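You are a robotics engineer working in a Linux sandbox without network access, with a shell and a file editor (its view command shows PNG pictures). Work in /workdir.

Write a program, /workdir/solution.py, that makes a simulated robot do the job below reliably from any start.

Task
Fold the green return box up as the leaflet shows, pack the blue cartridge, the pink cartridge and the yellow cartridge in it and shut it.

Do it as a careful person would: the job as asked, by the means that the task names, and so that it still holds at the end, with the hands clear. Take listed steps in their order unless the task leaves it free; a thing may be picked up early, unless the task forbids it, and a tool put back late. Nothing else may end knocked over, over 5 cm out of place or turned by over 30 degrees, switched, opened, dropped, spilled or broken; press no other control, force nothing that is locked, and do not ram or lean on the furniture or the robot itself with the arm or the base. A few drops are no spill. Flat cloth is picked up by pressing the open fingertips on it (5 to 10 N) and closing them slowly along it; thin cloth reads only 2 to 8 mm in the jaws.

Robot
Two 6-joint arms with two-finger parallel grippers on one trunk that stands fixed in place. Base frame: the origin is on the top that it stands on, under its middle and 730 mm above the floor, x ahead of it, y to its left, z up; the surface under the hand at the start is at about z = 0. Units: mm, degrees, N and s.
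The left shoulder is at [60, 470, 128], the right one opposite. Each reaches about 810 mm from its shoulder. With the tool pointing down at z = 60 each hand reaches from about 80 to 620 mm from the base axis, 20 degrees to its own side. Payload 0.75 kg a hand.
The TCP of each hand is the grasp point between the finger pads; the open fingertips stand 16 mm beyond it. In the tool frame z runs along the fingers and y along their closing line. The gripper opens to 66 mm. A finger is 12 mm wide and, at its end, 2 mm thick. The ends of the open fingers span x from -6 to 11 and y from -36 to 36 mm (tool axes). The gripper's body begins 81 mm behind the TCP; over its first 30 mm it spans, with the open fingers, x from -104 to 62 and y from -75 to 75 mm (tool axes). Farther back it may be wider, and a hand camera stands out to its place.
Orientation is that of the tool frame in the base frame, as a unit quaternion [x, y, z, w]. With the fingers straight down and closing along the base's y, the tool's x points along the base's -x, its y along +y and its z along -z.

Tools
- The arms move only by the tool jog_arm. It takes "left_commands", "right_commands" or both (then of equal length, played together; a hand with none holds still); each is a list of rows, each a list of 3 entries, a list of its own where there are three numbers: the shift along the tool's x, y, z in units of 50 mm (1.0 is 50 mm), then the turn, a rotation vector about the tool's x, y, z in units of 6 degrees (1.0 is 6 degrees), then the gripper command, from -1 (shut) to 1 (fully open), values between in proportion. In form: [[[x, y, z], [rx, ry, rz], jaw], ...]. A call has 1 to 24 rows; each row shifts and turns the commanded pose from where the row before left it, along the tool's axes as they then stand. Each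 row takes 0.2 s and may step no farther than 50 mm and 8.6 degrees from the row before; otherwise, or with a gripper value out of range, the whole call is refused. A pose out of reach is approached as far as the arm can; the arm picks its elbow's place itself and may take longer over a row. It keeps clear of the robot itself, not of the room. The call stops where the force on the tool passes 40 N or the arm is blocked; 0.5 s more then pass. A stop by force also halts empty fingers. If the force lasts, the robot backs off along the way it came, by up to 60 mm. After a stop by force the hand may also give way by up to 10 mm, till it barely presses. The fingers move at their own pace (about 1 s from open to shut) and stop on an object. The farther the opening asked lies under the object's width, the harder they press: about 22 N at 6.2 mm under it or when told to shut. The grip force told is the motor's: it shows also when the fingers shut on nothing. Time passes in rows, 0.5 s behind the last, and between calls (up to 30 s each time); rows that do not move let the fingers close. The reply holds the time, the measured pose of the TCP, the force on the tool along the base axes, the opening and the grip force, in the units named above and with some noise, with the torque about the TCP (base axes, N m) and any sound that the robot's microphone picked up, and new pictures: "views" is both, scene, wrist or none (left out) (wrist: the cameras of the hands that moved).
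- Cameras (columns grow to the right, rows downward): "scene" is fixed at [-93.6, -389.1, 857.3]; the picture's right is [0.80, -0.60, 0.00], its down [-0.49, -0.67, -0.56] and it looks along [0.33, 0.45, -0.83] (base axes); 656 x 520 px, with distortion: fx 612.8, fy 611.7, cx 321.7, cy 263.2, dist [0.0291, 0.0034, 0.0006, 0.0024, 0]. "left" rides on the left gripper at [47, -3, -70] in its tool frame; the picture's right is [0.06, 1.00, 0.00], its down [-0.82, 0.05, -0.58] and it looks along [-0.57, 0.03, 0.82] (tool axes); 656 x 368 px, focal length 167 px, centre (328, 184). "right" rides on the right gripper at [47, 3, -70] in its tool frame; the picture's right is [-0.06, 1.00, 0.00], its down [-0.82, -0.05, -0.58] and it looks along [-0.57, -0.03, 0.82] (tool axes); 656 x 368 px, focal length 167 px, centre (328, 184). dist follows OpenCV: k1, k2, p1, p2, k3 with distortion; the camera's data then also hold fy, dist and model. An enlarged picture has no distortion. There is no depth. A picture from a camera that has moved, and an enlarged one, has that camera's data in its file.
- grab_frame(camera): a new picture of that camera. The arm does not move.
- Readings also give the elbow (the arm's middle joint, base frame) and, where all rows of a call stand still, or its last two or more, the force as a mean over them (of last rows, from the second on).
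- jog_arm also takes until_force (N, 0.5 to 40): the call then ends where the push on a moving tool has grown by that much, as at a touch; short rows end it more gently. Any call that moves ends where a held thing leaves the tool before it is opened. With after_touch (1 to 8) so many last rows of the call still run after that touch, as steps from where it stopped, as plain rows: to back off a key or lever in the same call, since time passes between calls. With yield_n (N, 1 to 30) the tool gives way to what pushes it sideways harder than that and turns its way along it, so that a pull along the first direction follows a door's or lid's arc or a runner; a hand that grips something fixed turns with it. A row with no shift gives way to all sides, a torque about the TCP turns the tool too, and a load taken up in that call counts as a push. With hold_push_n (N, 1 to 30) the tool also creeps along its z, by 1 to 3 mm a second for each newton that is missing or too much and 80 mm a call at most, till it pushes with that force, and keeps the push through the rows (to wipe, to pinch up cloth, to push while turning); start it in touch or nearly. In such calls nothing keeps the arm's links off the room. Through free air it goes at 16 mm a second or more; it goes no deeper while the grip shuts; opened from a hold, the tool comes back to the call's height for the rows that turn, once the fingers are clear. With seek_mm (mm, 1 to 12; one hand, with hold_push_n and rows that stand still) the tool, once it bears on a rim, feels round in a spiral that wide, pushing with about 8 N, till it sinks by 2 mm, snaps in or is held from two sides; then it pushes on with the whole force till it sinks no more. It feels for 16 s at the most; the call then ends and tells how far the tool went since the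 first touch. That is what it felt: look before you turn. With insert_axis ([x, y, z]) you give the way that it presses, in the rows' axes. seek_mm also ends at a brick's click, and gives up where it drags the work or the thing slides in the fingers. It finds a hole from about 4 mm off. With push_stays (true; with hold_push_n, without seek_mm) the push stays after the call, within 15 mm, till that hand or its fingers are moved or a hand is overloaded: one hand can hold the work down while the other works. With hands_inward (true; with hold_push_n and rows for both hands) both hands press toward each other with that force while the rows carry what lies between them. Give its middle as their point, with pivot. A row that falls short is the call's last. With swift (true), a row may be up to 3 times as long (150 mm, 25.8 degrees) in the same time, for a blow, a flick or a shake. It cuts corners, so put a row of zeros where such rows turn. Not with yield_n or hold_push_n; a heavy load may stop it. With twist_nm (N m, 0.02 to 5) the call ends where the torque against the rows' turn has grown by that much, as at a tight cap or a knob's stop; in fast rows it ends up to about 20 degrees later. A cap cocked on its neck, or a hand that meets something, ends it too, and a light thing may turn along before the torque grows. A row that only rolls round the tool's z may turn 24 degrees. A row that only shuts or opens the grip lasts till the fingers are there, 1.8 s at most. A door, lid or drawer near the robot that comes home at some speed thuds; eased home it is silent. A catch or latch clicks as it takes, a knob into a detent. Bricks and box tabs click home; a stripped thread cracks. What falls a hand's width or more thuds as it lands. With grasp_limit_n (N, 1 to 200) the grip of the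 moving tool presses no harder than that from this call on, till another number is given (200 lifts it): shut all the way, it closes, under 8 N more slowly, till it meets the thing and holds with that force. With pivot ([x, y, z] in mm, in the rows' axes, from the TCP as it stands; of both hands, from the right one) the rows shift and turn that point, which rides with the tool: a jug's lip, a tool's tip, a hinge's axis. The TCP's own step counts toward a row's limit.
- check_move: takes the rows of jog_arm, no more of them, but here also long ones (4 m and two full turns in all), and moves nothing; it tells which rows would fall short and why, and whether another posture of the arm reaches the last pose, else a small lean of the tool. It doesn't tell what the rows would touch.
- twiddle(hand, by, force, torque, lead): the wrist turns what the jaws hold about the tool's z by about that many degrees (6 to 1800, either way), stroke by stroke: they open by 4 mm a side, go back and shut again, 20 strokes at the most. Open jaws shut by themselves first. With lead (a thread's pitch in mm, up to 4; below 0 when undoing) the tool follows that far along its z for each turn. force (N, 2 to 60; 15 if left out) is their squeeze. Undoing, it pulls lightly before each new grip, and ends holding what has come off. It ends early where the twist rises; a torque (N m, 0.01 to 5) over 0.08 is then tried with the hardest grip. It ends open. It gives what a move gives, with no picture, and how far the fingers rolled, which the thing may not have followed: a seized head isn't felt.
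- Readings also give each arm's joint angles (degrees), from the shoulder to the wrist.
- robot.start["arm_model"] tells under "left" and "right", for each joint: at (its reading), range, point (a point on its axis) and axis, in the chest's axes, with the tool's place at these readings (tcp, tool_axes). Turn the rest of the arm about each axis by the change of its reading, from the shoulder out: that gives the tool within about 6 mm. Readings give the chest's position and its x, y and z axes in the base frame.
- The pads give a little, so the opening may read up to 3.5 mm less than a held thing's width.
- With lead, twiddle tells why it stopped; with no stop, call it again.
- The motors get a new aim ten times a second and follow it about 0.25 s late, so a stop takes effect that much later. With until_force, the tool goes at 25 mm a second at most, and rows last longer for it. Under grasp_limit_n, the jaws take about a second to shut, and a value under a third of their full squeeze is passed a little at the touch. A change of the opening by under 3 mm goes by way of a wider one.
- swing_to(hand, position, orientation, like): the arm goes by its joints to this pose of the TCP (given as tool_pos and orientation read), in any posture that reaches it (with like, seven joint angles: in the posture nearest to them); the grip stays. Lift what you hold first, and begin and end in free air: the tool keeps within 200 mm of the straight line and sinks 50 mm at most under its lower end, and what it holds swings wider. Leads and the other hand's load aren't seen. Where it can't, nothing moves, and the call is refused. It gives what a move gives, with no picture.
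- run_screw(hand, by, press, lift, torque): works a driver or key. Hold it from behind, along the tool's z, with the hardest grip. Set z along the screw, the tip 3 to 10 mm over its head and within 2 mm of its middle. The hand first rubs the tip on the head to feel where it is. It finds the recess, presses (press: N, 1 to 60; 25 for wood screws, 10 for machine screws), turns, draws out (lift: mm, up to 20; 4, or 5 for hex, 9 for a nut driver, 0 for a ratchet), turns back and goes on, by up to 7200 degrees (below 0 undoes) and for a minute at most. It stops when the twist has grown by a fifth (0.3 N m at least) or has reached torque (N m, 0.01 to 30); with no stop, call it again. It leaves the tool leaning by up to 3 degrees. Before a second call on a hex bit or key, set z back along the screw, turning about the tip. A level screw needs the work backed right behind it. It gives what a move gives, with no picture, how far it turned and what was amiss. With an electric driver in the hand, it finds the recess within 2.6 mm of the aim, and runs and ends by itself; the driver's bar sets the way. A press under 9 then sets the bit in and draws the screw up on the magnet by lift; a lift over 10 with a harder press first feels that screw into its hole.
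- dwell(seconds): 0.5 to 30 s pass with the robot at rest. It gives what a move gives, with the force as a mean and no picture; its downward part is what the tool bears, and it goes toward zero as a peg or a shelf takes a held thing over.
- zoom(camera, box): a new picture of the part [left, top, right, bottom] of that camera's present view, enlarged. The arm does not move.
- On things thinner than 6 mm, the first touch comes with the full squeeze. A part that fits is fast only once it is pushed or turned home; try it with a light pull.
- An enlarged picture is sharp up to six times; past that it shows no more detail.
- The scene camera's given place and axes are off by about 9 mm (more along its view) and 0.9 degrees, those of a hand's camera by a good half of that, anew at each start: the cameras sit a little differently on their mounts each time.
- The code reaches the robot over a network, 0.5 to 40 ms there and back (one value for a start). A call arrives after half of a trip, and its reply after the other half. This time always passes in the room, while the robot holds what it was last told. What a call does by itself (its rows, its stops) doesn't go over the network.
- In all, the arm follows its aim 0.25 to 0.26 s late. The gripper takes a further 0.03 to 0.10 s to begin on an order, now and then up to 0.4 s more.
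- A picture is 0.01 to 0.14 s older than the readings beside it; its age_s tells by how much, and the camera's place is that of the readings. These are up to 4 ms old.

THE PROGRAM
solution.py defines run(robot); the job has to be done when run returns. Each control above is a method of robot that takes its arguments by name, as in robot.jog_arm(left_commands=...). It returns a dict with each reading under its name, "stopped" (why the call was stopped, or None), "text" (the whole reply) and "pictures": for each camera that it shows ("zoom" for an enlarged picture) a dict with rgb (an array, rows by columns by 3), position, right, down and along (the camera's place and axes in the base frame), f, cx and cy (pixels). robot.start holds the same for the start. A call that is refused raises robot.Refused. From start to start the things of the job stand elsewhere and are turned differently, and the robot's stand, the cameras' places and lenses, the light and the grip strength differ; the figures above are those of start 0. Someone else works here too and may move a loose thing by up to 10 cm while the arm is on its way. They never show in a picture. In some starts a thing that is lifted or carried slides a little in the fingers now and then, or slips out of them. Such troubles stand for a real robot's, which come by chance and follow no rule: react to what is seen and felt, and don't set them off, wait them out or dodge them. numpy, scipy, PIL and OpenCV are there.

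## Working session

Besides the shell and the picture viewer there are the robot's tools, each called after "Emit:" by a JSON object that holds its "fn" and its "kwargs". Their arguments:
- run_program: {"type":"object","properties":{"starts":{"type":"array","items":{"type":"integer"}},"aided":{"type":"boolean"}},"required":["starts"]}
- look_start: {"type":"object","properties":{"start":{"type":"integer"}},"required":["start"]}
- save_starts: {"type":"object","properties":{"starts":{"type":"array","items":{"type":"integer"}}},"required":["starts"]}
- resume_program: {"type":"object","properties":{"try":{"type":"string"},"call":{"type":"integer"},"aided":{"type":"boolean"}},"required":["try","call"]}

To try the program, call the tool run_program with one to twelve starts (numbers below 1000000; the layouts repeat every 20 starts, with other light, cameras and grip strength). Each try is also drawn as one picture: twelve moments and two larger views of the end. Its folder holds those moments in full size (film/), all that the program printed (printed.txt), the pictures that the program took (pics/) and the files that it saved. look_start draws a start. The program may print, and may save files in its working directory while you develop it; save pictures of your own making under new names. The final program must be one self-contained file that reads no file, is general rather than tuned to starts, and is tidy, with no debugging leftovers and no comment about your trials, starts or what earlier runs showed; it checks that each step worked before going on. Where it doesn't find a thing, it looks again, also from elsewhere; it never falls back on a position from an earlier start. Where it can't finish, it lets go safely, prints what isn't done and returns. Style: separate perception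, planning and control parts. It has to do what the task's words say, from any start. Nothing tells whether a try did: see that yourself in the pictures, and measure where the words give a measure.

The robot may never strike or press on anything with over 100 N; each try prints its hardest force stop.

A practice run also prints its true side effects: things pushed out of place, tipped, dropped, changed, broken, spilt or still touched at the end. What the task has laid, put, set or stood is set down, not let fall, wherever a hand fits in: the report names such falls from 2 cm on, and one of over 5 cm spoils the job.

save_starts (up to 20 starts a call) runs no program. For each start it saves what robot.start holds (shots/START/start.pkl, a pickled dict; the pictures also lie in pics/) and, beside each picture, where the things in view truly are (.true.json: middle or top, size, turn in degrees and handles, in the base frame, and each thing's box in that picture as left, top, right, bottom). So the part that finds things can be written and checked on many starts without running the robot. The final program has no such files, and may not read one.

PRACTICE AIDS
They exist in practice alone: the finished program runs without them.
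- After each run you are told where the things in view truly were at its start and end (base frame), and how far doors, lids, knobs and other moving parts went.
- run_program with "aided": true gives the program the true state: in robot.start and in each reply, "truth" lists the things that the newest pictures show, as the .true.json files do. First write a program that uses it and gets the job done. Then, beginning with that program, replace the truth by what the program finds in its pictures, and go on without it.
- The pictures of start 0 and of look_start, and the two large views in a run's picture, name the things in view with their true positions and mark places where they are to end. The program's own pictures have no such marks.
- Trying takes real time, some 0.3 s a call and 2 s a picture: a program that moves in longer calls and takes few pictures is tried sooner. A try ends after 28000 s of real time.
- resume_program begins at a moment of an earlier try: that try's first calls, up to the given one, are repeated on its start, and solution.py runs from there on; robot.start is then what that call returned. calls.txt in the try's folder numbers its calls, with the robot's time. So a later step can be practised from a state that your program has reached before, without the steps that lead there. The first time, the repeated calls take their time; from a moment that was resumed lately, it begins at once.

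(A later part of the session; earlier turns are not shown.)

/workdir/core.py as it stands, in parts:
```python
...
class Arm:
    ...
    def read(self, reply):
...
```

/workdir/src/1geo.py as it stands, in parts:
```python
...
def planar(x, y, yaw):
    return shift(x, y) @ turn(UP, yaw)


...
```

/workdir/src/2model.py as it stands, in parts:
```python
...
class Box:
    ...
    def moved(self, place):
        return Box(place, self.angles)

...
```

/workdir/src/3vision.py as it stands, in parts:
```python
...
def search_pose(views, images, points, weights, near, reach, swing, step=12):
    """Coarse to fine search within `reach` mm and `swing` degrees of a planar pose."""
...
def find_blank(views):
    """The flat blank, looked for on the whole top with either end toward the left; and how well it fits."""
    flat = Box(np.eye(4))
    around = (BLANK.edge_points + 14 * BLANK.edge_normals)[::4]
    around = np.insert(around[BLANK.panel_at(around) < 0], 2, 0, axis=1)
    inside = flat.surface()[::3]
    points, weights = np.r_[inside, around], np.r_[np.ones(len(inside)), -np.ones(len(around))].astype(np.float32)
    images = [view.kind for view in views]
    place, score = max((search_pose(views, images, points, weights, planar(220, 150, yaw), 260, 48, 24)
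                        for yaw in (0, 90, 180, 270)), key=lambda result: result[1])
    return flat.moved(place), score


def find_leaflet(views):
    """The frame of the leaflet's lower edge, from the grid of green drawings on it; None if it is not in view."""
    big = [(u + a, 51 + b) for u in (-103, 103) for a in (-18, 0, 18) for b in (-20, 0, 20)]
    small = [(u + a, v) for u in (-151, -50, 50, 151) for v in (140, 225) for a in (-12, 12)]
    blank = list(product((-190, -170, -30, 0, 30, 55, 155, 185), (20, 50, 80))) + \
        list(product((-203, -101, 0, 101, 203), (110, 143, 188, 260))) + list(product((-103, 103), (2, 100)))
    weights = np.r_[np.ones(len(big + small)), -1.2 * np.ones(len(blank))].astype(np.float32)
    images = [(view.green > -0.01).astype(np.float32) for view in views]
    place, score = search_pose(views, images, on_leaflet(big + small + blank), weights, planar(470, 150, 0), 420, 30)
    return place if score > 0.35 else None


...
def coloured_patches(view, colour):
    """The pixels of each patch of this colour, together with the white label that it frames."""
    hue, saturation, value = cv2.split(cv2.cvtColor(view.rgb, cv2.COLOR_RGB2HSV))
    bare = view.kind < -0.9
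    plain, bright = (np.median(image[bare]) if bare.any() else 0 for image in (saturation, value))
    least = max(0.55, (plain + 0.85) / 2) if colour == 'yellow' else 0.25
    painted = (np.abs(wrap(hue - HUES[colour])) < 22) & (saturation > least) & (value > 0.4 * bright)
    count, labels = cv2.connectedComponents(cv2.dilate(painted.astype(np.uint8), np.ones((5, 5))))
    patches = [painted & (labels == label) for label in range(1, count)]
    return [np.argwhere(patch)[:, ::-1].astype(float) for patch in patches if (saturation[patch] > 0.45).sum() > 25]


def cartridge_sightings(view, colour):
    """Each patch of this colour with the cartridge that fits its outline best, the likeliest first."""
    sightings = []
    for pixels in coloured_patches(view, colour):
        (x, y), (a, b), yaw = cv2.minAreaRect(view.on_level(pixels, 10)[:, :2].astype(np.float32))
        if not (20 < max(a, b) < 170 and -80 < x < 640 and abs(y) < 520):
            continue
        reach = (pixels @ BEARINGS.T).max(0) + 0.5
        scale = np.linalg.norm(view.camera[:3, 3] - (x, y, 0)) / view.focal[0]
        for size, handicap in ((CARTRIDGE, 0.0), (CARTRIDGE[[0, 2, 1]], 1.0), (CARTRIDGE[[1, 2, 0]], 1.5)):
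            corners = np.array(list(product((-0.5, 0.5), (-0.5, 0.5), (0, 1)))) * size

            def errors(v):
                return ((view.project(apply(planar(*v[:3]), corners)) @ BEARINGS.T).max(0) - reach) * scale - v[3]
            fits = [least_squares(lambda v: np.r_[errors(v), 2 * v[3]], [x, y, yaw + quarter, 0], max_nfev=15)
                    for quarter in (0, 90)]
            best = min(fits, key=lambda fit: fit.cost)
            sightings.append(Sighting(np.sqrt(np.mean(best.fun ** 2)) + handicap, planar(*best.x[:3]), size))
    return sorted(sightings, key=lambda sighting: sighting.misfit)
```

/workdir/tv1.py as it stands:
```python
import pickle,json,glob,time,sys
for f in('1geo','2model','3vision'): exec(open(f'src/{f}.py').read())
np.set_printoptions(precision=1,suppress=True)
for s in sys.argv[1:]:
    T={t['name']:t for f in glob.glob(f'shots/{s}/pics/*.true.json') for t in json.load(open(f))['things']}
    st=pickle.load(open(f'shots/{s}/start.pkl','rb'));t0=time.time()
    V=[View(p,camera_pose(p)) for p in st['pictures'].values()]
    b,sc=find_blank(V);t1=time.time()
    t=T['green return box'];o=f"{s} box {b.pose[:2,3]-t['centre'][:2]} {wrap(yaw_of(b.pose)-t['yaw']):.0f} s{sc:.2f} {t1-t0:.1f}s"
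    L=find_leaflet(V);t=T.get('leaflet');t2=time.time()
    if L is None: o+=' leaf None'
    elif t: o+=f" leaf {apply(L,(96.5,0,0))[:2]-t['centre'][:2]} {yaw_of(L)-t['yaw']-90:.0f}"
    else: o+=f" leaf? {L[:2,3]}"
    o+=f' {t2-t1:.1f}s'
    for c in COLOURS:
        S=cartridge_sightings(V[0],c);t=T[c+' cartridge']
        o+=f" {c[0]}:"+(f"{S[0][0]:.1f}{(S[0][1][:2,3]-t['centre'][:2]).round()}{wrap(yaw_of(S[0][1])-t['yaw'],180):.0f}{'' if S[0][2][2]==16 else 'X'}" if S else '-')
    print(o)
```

View /workdir/v/a.png

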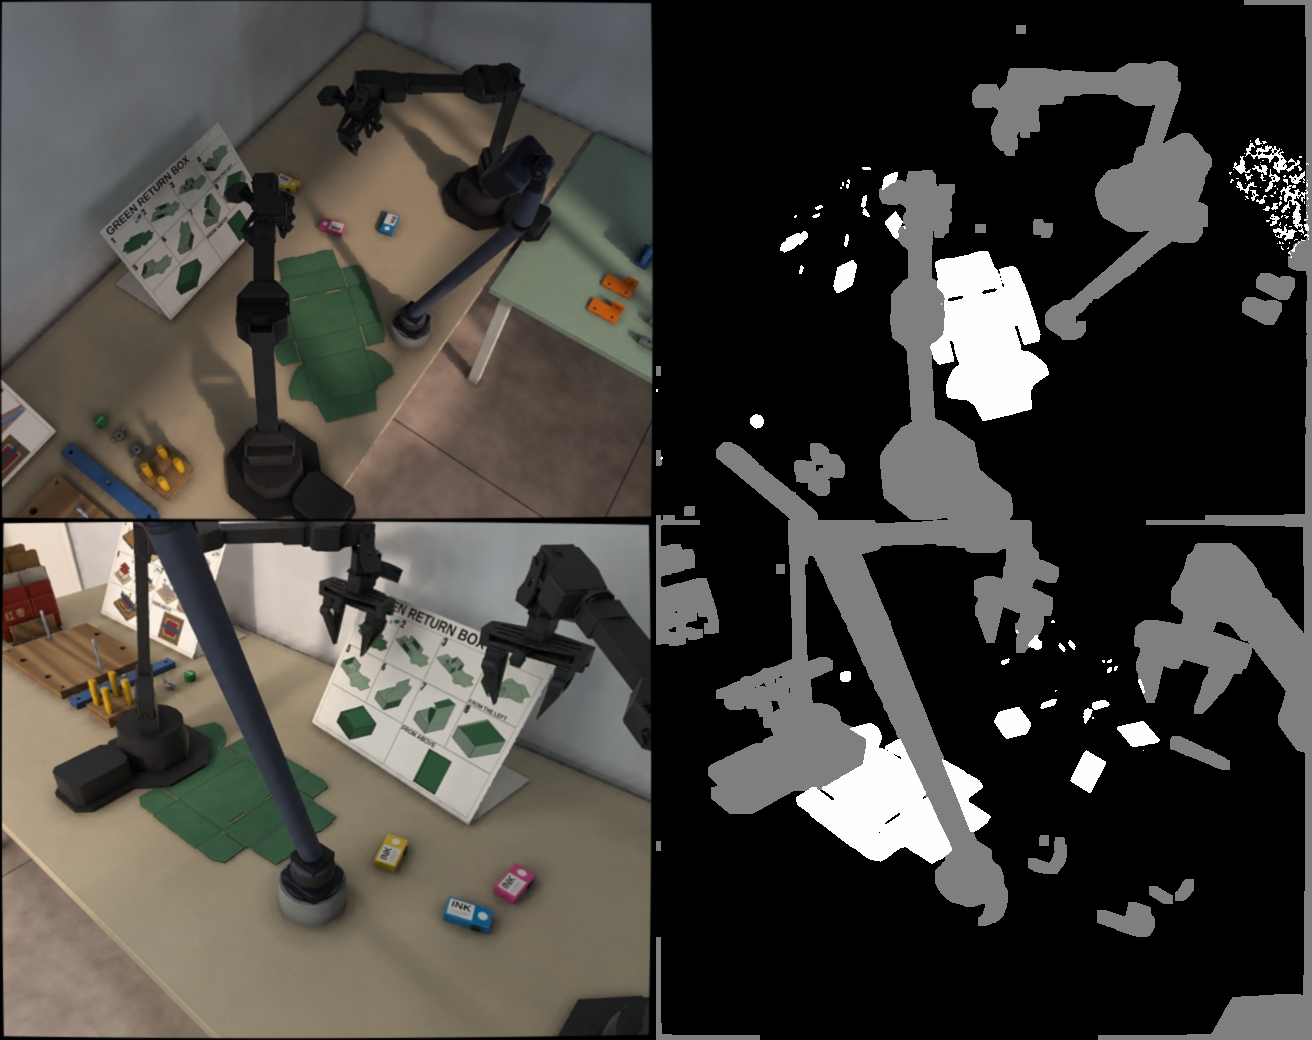

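```bash
cd /workdir && python - <<'E'
s=open('src/3vision.py').read()
i=s.index("    images = [view.kind for view in views]\n    place, score = max(");j=s.index("def find_leaflet")
s=s[:i]+'''
    def search(view, near, reach, swing, step):
        return search_pose([view], [view.kind], points, weights, near, reach, swing, step)

    guesses = [search(views[0], planar(220, 150, yaw), 260, 24, 16)[0] for yaw in range(0, 360, 45)]
    scores = [[search(view, guess, 48, 8, 8)[1] for view in views] for guess in guesses]
    best = np.sum(scores, 1).argmax()
    return flat.moved(guesses[best]), scores[best][0]


'''+s[j:]
i=s.index("    count, labels = cv2.connectedComponents(cv2.dilate(painted");j=s.index("def cartridge_sightings")
s=s[:i]+'''    count, labels = cv2.connectedComponents(cv2.dilate(painted.astype(np.uint8), np.ones((5, 5))))
    _, whites = cv2.connectedComponents(((saturation < 0.3) & (value > 1.25 * bright)).astype(np.uint8))
    areas, patches = np.bincount(whites.ravel()), []
    for label in range(1, count):
        patch = painted & (labels == label)
        if (saturation[patch] > 0.45).sum() > 25:
            touching = np.unique(whites[labels == label])
            patch |= np.isin(whites, touching[areas[touching] < 1.5 * patch.sum()])
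            patches.append(np.argwhere(patch)[:, ::-1].astype(float))
    return patches


'''+s[j:]
s=s.replace("least = max(0.55, (plain + 0.85) / 2) if","least = max(0.5, plain + 0.17) if")
s=s.replace("""    \"\"\"The flat blank, looked for on the whole top with either end toward the left; and how well it fits.\"\"\"""","""    \"\"\"The flat blank, looked for all over the first view and checked in the others; and how well it fits.\"\"\"""")
open('src/3vision.py','w').write(s)
E
python tv1.py $(seq 0 19) | sed 's/leaf.*s b:/b:/'
```

```text
0 box [ 5. -7.] 0 s1.59 1.7s b:4.8[-7. -7.]-10X p:1.0[ 8. -7.]1 y:1.3[ 4. -7.]-1
1 box [  5. -17.] 1 s1.70 1.5s b:1.3[  7. -20.]2 p:0.9[  9. -15.]1 y:1.3[  8. -20.]0
2 box [-34.  15.] 0 s1.41 1.4s b:2.7[-43.  22.]-11 p:1.9[-41.  19.]-4 y:4.6[-59.  17.]68
3 box [-3.  2.] 0 s1.53 1.4s b:1.6[-3.  5.]2 p:3.6[-6. -1.]-7 y:2.8[-7.  2.]-2
4 box [-3. 10.] -1 s1.73 1.5s b:0.9[-6.  9.]-0 p:1.3[-4. 13.]-0 y:1.1[-6.  8.]-1
5 box [-6. 12.] 1 s1.62 1.6s b:1.2[-4. 12.]-1 p:- y:1.2[-5. 16.]0
6 box [-5.  3.] -0 s1.58 1.5s b:1.0[-9.  8.]-0 p:5.6[-23.  33.]85 y:4.1[-16.  19.]-10
7 box [ -2. -11.] 0 s1.24 1.5s b:1.0[-3. -8.]3 p:1.5[ -6. -10.]1 y:2.1[ -8. -13.]3
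8 box [7. 2.] -1 s1.30 1.4s b:1.3[ 3. -1.]-2 p:1.1[-3.  0.]0 y:1.1[ 5. -8.]-1
9 box [10. 13.] 0 s1.45 1.4s b:0.9[7. 7.]1 p:2.4[ 8. -0.]-2 y:1.4[5. 1.]-1
10 box [  8. -33.] 1 s1.27 1.4s b:1.2[ 11. -33.]1 p:3.2[  9. -32.]-4 y:1.1[ 11. -29.]0
11 box [0. 6.] 0 s1.65 1.4s b:1.9[-0.  7.]-2 p:1.1[-2.  8.]-0 y:1.5[-4.  3.]-0
12 box [29. 23.] -1 s1.49 1.4s b:1.5[20. 18.]-0 p:0.9[18. 15.]-1 y:3.4[13.  8.]3
13 box [ 9. 12.] 1 s1.72 1.4s b:1.3[13. 10.]3 p:2.1[15. 19.]-4 y:4.8[-7. 14.]-10X
14 box [ 20. -15.] 0 s1.52 1.4s b:2.3[ 17. -11.]3 p:1.8[ 18. -10.]-4 y:2.8[ 14. -10.]-5
15 box [-10. -15.] -11 s1.04 1.5s b:1.2[-7.  6.]1 p:1.3[-10.   8.]1 y:1.0[-11.   8.]1
16 box [ 2. -5.] 0 s1.33 1.4s b:1.2[ 5. -4.]3 p:1.3[ 1. -7.]-0 y:3.8[-4. -7.]-28
17 box [-14.  23.] 0 s1.34 1.5s b:1.0[-18.  34.]1 p:1.5[-17.  32.]-2 y:2.9[-28.  34.]0
18 box [17. 18.] 0 s1.50 1.3s b:0.7[16. 16.]0 p:4.5[-2. 19.]-1X y:3.5[14. 12.]-5
19 box [12.  8.] 0 s1.74 1.4s b:1.0[11.  7.]-1 p:0.9[12.  7.]0 y:0.9[11. 11.]-1
```

```bash
cd /workdir && ls runs/062*/ && for r in 039 040 043 044 053 055 062 063; do d=$(ls -d runs/${r}_*|head -1); echo "## $d"; f=$d/solution.py; [ -f $f ] && awk '/^def run|^def [a-z0-9_]*\(c\)/{p=1} p' $f | tail -22 | cut -c1-260; done; tail -30 e9.py; cat lay.py | head -30
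```

```text
calls.txt
film
film.png
log.txt
pics
printed.txt
shut.ck
solution.py
texts.txt
## runs/039_start13
def drag(c): pass
def pried(c):
    c.see();pry(c,'left',[81.5,0,0],[1,0,0],59,40,'right side');pry(c,'left',[-81.5,20,0],[-1,0,0],59,40,'left side')
def sides(c):
    c.swing(left=c.bt([110,30,100],DOWN,[1,0,0]))
    for s in(1,-1):
        holdh(c,'right',-20*s,-40);c.see();n=SN[s]+' side'
        sweep(c,'left',[81.5*s,25,0],[s,0,0],59,ang(c.reply,n),163,n,8);rise(c,'left');rise(c,'right',40)
    c.see()
def ears(c):
    holdh(c,'right',0,-110);c.see()
    for s in(1,-1): ear(c,'left',s,1)
    park(c,'right');c.see();holdh(c,'left',0,120);c.see()
    for s in(1,-1): ear(c,'right',s,-1)
    park(c,'left');c.see()
def iw(c):
    pry(c,'right',[0,-126.3,0],[0,-1,0],57.2,40,'inner wall')
def creased(c):
    c.swing(right=c.bt([0,-190,120],lean(0,10),[0,1,0]));pin(c,'left',0,38,40);c.see();crease(c,'right')
def raised(c): lift(c,'right')
def run(robot): phases(robot,[drag,pried,sides,ears,iw,creased,raised],('024_start13','drag'))
## runs/040_start13
def iw(c): pass
def held(c):
    c.swing(right=c.bt([0,-190,120],lean(0,10),[0,1,0]));pin(c,'left',0,38,40);c.see()
def braked(c): brake(c,'right')
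def run(robot): phases(robot,[iw,held,braked],('039_start13','iw'))
## runs/043_start13
def raised(c): pass
def cupped(c):
    h='right';cup(c,h,[(105,35)],42)
    rise(c,'left',40);c.move(left=shift(y=70,z=60)@c['left'].goal);c.see()
    cup(c,h,[(120,30),(135,26),(150,22),(160,19)]);c.see()
def sq(c):
    h='right';a=c[h];f=1 if (inverse(c.B)@a.goal)[1,1]>0 else -1
    M=lambda z,t,op:c.bt(np.array([0,-63,z]),lean(0,t),[0,f,0],(2.5,-f*op/2,16))
    L=lambda s:print(s,a.width,c.reply[h+'_grasp_force'],a.miss,apply(inverse(c.B)@a.actual,TIP),truth_line(c.reply))
    c.move(right=M(8,0,28),step=3);c.settle(h);L('low')
    a.opening=0;c.move(right=M(10,0,14),rows=4);c.grip(h,0);L('shut')
    for z,t in[(14,0),(20,0),(28,0),(28,8),(10,0)]:
        c.move(right=M(z,t,10),rows=3);L((z,t))
    c.see();c.grip(h,60);c.see();rise(c,h);c.see()
def run(robot): phases(robot,[raised,cupped,sq],('042_start13','raised'))
## runs/044_start13
def sq(c): pass
def top(c):
    h='right';a=c[h];a.opening=0
    M=lambda z:c.bt(np.array([0,-56,z]),DOWN,[1,0,0])
    c.swing(right=M(110));c.move(right=M(72),step=8,free=True);c.settle(h)
    for F in(5,12,20,28):
        c.press(h,[0,0,-F]);print(F,apply(inverse(c.B)@a.actual,TIP),a.force,truth_line(c.reply))
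    print(c.reply['text'])
    rise(c,h);c.see()
    print(c.reply['truth'])
def run(robot): phases(robot,[sq,top],('043_start13','sq'))
## runs/053_start13
    c.see();pry(c,'left',[0,232.6,0],[0,1,0],49,40,'lid flap');holdh(c,'right',0,135);c.see()
    fold(c,'left',[0,232.6,0],[0,1,0],49,ang(c.reply,'lid flap') or 17,120,'lid flap',tl=25);rise(c,'left');park(c,'right');c.see()
def wings(c):
    for s in(1,-1):
        n=SN[s]+' lid wing';pry(c,'left',[76.7*s,192,0],[s,0,0],52,40,n)
    c.swing(left=c.bt([100,230,120],DOWN,[1,0,0]))
    for s in(1,-1):
        n=SN[s]+' lid wing';holdh(c,'right',-20*s,128);c.see()
        fold(c,'left',[76.7*s,192,0],[s,0,0],50.3,ang(c.reply,n) or 20,152,n);rise(c,'left');rise(c,'right',40)
    park(c,'right');c.see()
def ears(c):
    horn(c,'right');c.see()
    for s in(1,-1):
        c.take(c.see()|{k:v for k,v in c.reply.items() if k!='truth'});ear(c,'left',s,1,158)
def up(c):
    c.take(c.see()|{k:v for k,v in c.reply.items() if k!='truth'});lidup(c,'left',30)
def half(c):
    lidpush(c,'left',[(35,12),(60,15),(90,18),(90,52)],True,v=75);c.see()
def shut(c):
    tuck2(c,ang(c.see(upd=False),'lid flap') or 70)
    lidpush(c,'left',[(90,76),(90,83),(90,90)],v=75);c.press('left',[0,0,-8],8);print(truth_line(c.reply));c.take(c.robot.dwell(seconds=8));c.see(upd=False);rise(c,'left',190);c.see();c.robot.dwell(seconds=20);c.see()
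def run(robot): phases(robot,[moved,flap,wings,ears,up,half,shut],('045_start13','moved'))
## runs/055_start13
    c.see();pry(c,'left',[0,232.6,0],[0,1,0],49,40,'lid flap');holdh(c,'right',0,135);c.see()
    fold(c,'left',[0,232.6,0],[0,1,0],49,ang(c.reply,'lid flap') or 17,120,'lid flap',tl=25);rise(c,'left');park(c,'right');c.see()
def wings(c):
    for s in(1,-1):
        n=SN[s]+' lid wing';pry(c,'left',[76.7*s,192,0],[s,0,0],52,40,n)
    c.swing(left=c.bt([100,230,120],DOWN,[1,0,0]))
    for s in(1,-1):
        n=SN[s]+' lid wing';holdh(c,'right',-20*s,128);c.see()
        fold(c,'left',[76.7*s,192,0],[s,0,0],50.3,ang(c.reply,n) or 20,152,n);rise(c,'left');rise(c,'right',40)
    park(c,'right');c.see()
def ears(c):
    c['left'].trim*=0;c['right'].trim*=0;horn(c,'right');c.swing(left=c.bt([0,110,170],DOWN,[0,-1,0]));r=c.see('left');c.see()
    for s in(1,-1):
        c.take(r|{k:v for k,v in c.reply.items() if k!='truth'});ear(c,'left',s,1,158);c.see()
def up(c):
    c.take(c.see()|{k:v for k,v in c.reply.items() if k!='truth'});lidup(c,'left',30)
def half(c):
    lidpush(c,'left',[(35,12),(60,15),(90,18),(90,52)],True,v=75);c.see()
def shut(c):
    tuck2(c,ang(c.see(upd=False),'lid flap') or 70)
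    lidpush(c,'left',[(90,76),(90,83),(90,90)],v=75);c.press('left',[0,0,-8],8);print(truth_line(c.reply));c.take(c.robot.dwell(seconds=8));c.see(upd=False);rise(c,'left',190);c.see();c.robot.dwell(seconds=20);c.see()
def run(robot): phases(robot,[moved,flap,wings,ears,up,half,shut],('053_start13','wings'))
## runs/062_start13
    fold(c,'left',[0,232.6,0],[0,1,0],49,ang(c.reply,'lid flap') or 17,120,'lid flap',tl=25);rise(c,'left');park(c,'right');c.see()
def wings(c):
    for s in(1,-1):
        n=SN[s]+' lid wing';pry(c,'left',[76.7*s,192,0],[s,0,0],52,40,n)
    c.swing(left=c.bt([100,230,120],DOWN,[1,0,0]))
    for s in(1,-1):
        n=SN[s]+' lid wing';holdh(c,'right',-20*s,128);c.see()
        fold(c,'left',[76.7*s,192,0],[s,0,0],50.3,ang(c.reply,n) or 20,152,n);rise(c,'left');rise(c,'right',40)
    park(c,'right');c.see()
def ears(c):
    c['left'].trim*=0;c['right'].trim*=0;horn(c,'right');c.swing(left=c.bt([0,110,170],DOWN,[0,-1,0]));r=c.see('left');c.see()
    for s in(1,-1):
        c.take(r|{k:v for k,v in c.reply.items() if k!='truth'});ear(c,'left',s,1,158);c.see()
def up(c):
    c.take(c.see()|{k:v for k,v in c.reply.items() if k!='truth'});lidup(c,'left',52)
def half(c):
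    c.take(c.see()|{k:v for k,v in c.reply.items() if k!='truth'});lidpush(c,'left',[(25,2),(40,8),(60,15),(90,18),(90,52)],True,v=75);c.see()
def shut(c):
    c.g=(90,52);c.f=1 if (inverse(c.B)@c['left'].goal)[1,1]>0 else -1
    tuck2(c,ang(c.see(upd=False),'lid flap') or 70)
    lidpush(c,'left',[(90,83),(90,90)],v=75);c.press('left',[0,0,-8],8);print(truth_line(c.reply));c.take(c.robot.dwell(seconds=8));c.see(upd=False);rise(c,'left',190);c.see();c.robot.dwell(seconds=20);c.see()
def run(robot): phases(robot,[moved,flap,wings,ears,up,half,shut],('060_start13','half'))
## runs/063_start15
def drag(c):
    for h in HANDS: c[h].offsets*=0
    H=lambda B,z:B@tool([0,0,z],DOWN,[0,1,0])
    c.move(left=shift(x=-90)@c['left'].goal,right=shift(x=-90,y=-80)@c['right'].goal)
    c.swing(left=H(c.B,100));c.move(left=H(c.B,20),free=True,step=10)
    print(c.press('left',[0,0,-8],35));c.sh('pressed','left');c.see()
    x,y,w=c.B[0,3],c.B[1,3],yaw_of(c.B)
    for T in([(120,215,0),(150,170,0),(150,170,0),(120,60,0),(150,170,0)] if y>180 else [(180,150,-10),(200,100,0),(200,100,0),(150,80,0),(200,100,0)]):
        c.move(left=planar(*T)@inverse(c.B)@c['left'].goal,step=10,angle=3);c.sh(str(T),'left');c.see()
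    c.move(left=shift(z=2)@c['left'].actual,push=dict(left=[0,0,0]),rows=3)
    c.move(left=H(c.B,100),free=True);c.see()
def run(robot): phases(robot,[drag])
def drag(c):
    for h in HANDS: c[h].offsets*=0
    H=lambda B,z:B@tool([0,0,z],DOWN,[0,1,0])
    c.move(left=shift(x=-90)@c['left'].goal,right=shift(x=-90,y=-80)@c['right'].goal)
    c.swing(left=H(c.B,100));c.move(left=H(c.B,20),free=True,step=10)
    print(c.press('left',[0,0,-8],35));c.sh('pressed','left');c.see()
    x,y,w=c.B[0,3],c.B[1,3],yaw_of(c.B)
    for T in([(120,215,0),(150,170,0),(150,170,0),(120,60,0),(150,170,0)] if y>180 else [(180,150,-10),(200,100,0),(200,100,0),(150,80,0),(200,100,0)]):
        c.move(left=planar(*T)@inverse(c.B)@c['left'].goal,step=10,angle=3);c.sh(str(T),'left');c.see()
    c.move(left=shift(z=2)@c['left'].actual,push=dict(left=[0,0,0]),rows=3)
    c.move(left=H(c.B,100),free=True);c.see()
def run(robot): phases(robot,[drag])
import json,pickle,numpy as np,cv2,glob
from t import half
S=0.33
ims=[]
for s in range(20):
    im=np.full((330,400,3),255,'u1')
    P=lambda p:(np.array([200-np.array(p)[...,1]*S,290-np.array(p)[...,0]*S]).T).astype('i4')
    th={}
    for f in glob.glob(f'shots/{s}/pics/*.true.json'):
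        for t in json.load(open(f))['things']: th[t['name']]=t
    st=pickle.load(open(f'shots/{s}/start.pkl','rb'))
    for n,t in th.items():
        if 'yaw' in t and 'centre' in t:
            a=np.radians(t['yaw']);R=np.array([[np.cos(a),-np.sin(a)],[np.sin(a),np.cos(a)]])
            if n=='green return box': q=np.array(half+[(-x,y) for x,y in half[::-1]])
            else: q=np.array([[1,1],[1,-1],[-1,-1],[-1,1]])*np.array(t['size'][:2])/2
            col={'green return box':(0,150,0),'blue cartridge':(255,0,0),'pink cartridge':(200,0,255),'yellow cartridge':(0,180,220)}.get(n,(80,80,80))
            cv2.polylines(im,[P(q@R.T+t['centre'][:2])],True,col,1)
    for h in('left','right'):
        p=np.array(st['arm_model'][h]['point'][0])[:2];cv2.circle(im,tuple(P(p).tolist()),int(65*S),(0,0,0),1);cv2.circle(im,tuple(P(p).tolist()),int(600*S),(200,200,200),1)
    cv2.circle(im,(200,290),15,(0,0,0),1)
    c=st['pictures']['scene']['position'];cv2.circle(im,tuple(P(np.array(c[:2])).tolist()),3,(0,0,255),-1)
    cv2.putText(im,str(s),(3,15),0,0.5,(0,0,0));cv2.rectangle(im,(0,0),(399,329),(0,0,0))
    ims.append(im);print(s,np.round(c),st['arm_model']['left']['point'][0],st['chest position'],th['leaflet']['centre'] if 'leaflet' in th else None,th['leaflet']['yaw'] if 'leaflet' in th else None)
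cv2.imwrite('v/a.png',np.vstack([np.hstack(ims[i:i+4]) for i in range(0,20,4)]))
print(st['arm_model']['left'])
```

```bash
cd /workdir && ls -d runs/063*; cat runs/063_start15/log.txt | cut -c1-200; tail -5 runs/063_start15/printed.txt; cut -c1-300 runs/063_start15/texts.txt | head; for r in 042 045; do echo "## $r"; tail -12 runs/${r}_start13/solution.py | cut -c1-240; done; python lay.py | head -20 | cut -c1-150
```

```text
runs/063_start15
runs/063_start3
True
pressed l #5 tip [ 2.2  0.8 18.4] err [ 2.2  0.8 -0. ] F [-0.1 -0.6  2.3] 65.8
    box[88.0, 271.0, 2.0] yaw0.0 tilt0 BW=-0 FW=-0 IW=-0 LBE=0 LFE=-0 LS=-0 RBE=0 RFE=-0 RLW=0 RS=-0 WT=-0
(120, 215, 0) l #7 tip [ 34.8 -55.5  20. ] err [2.8 0.5 1.6] F [-2.8  3.5 -0.4] 65.8
    box[88.0, 271.0, 2.0] yaw0.0 tilt0 BW=-0 FW=-0 IW=-0 L=-0 LBE=0 LFE=-0 LS=-0 RBE=0 RFE=-0 RS=-0 WT=-0
(150, 170, 0) l #9 tip [  97.4 -156.8   20. ] err [3.4 0.2 1.6] F [-2.2  4.1  0.3] 65.8
    box[88.0, 271.0, 2.0] yaw0.0 tilt0 BW=-0 FW=-0 IW=-0 LBE=0 LFE=-0 LS=-0 RBE=0 RFE=-0 RS=-0 WT=-0
(150, 170, 0) l #11 tip [ 160.1 -257.6   20. ] err [4.1 0.4 1.6] F [-2.6  3.5 -0.7] 65.8
    box[88.0, 271.0, 2.0] yaw0.0 tilt0 BW=-0 FW=-0 IW=-0 LFE=-0 LS=-0 RBE=0 RFE=-0 RLW=0 RS=-0 WT=-0
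TROUBLE the left arm cannot reach [262. -92.  34.]
    box[88.0, 271.0, 2.0] yaw0.0 tilt0 BW=-0 FW=-0 IW=-0 LFE=-0 LS=-0 RBE=0 RFE=-0 RLW=0 RS=-0 WT=-0
--1 jog_arm left joints allow a turn about the tool's z of: [220.0, -130.0] / right joints allow a turn about the tool's z of: [110.0, -230.0]
--2 jog_arm left joints allow a turn about the tool's z of: [250.0, -90.0]
--3 jog_arm left joints allow a turn about the tool's z of: [250.0, -90.0]
--4 jog_arm left joints allow a turn about the tool's z of: [250.0, -90.0]
--5 jog_arm left joints allow a turn about the tool's z of: [250.0, -90.0]
--6 grab_frame taken
--7 jog_arm left joints allow a turn about the tool's z of: [250.0, -100.0]
--8 grab_frame taken
--9 jog_arm left joints allow a turn about the tool's z of: [240.0, -100.0]
--10 grab_frame taken
## 042
    a.opening=44
    c.move(**{h:[M([0,-175,110],30,44),M([0,-175,30],56,44)]},free=True);c.move(**{h:M([0,-160,14],56,44)},step=4,free=True);c.settle(h)
    for p,t,op in[([0,-135,14],56,44),([0,-112,17],56,44),(O(40,50),56,44),(O(60,48),46,48),(O(75,46),36,52),(O(92,44),22,55)]:
        a.opening=op;c.move(**{h:M(p,t,op)},step=4,angle=3);print(p,a.width,a.miss,truth_line(c.reply))
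    c.see(upd=False)
def braked(c): pass
def raised(c): cup0(c,'right')
def cupped(c):
    h='right';cup(c,h,[(105,35)],42)
    rise(c,'left',40);c.move(left=shift(y=70,z=60)@c['left'].goal);c.see()
    cup(c,h,[(120,30),(135,26),(150,22),(160,19),(170,17),(180,16)]);c.grip(h,0);print(c[h].width);c.see();c.grip(h,30);rise(c,h);c.see()
def run(robot): phases(robot,[braked,raised,cupped],('040_start13','braked'))
## 045
def moved(c): carry(c,'right',-130)
def flap(c):
    c.see();pry(c,'left',[0,232.6,0],[0,1,0],49,40,'lid flap');holdh(c,'right',0,135);c.see()
    fold(c,'left',[0,232.6,0],[0,1,0],49,ang(c.reply,'lid flap') or 17,176,'lid flap',tl=25);rise(c,'left');rise(c,'right');c.see()
def wings(c):
    for s in(1,-1):
        n=SN[s]+' lid wing';pry(c,'left',[76.7*s,192,0],[s,0,0],50.3,40,n)
    for s in(1,-1):
        n=SN[s]+' lid wing';holdh(c,'right',-20*s,130);c.see()
        fold(c,'left',[76.7*s,192,0],[s,0,0],50.3,ang(c.reply,n) or 17,158,n);rise(c,'left');rise(c,'right',40)
    park(c,'right');c.see()
def run(robot): phases(robot,[top,moved,flap,wings],('044_start13','top'))
0 [ -94. -389.  857.] [60.0, 470.0, -48.0] [-0.1, -0.2, 128.1] [550.0, 201.0, 133.0] -88.0
1 [  17. -469.  823.] [60.0, 470.0, -48.0] [-0.0, -0.1, 127.8] [605.0, 168.0, 133.0] -93.0
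2 [-312.  792. 1525.] [60.0, 470.0, -48.0] [-0.1, 0.1, 127.9] [602.0, 117.0, 133.0] -89.0
3 [-135. -570. 1102.] [60.0, 470.0, -48.0] [-0.2, 0.1, 128.2] [514.0, 120.0, 133.0] -90.0
4 [-156. -297.  750.] [60.0, 470.0, -48.0] [-0.0, -0.1, 128.1] [588.0, 192.0, 133.0] -92.0
5 [-116. -146. 1336.] [60.0, 470.0, -48.0] [0.1, -0.0, 127.9] None None
6 [ -1. 201. 981.] [60.0, 470.0, -48.0] [-0.1, 0.1, 128.0] None None
7 [-504. -636.  845.] [60.0, 470.0, -48.0] [0.0, 0.1, 128.0] [568.0, 192.0, 133.0] -91.0
8 [ 230. -635.  586.] [60.0, 470.0, -48.0] [-0.0, -0.0, 127.9] [572.0, 243.0, 133.0] -77.0
9 [-660. -530.  858.] [60.0, 470.0, -48.0] [-0.0, 0.0, 127.8] [566.0, 114.0, 133.0] -102.0
10 [-165. -353.  845.] [60.0, 470.0, -48.0] [-0.1, -0.1, 127.9] [448.0, 250.0, 133.0] -92.0
11 [-230. -444.  678.] [60.0, 470.0, -48.0] [-0.0, -0.1, 128.0] [582.0, 293.0, 133.0] -96.0
12 [-176. -571.  639.] [60.0, 470.0, -48.0] [0.0, -0.1, 128.1] [513.0, 152.0, 133.0] -91.0
13 [ -73. -444.  767.] [60.0, 470.0, -48.0] [-0.1, -0.1, 128.0] [598.0, 319.0, 133.0] -88.0
14 [-269.  790. 1028.] [60.0, 470.0, -48.0] [0.0, -0.1, 127.8] [613.0, 800.0, 133.0] -90.0
15 [-402. -367.  682.] [60.0, 470.0, -48.0] [-0.1, 0.1, 128.0] [423.0, 99.0, 133.0] -98.0
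16 [-536. -472.  982.] [60.0, 470.0, -48.0] [0.2, -0.0, 128.0] [555.0, 201.0, 133.0] -91.0
17 [-460.  891.  847.] [60.0, 470.0, -48.0] [0.1, 0.1, 128.0] [608.0, 239.0, 133.0] -91.0
18 [ -52. -458.  745.] [60.0, 470.0, -48.0] [-0.3, 0.1, 128.0] [545.0, 180.0, 133.0] -88.0
19 [-156. -402.  814.] [60.0, 470.0, -48.0] [0.0, 0.0, 128.0] [553.0, 123.0, 133.0] -91.0
```

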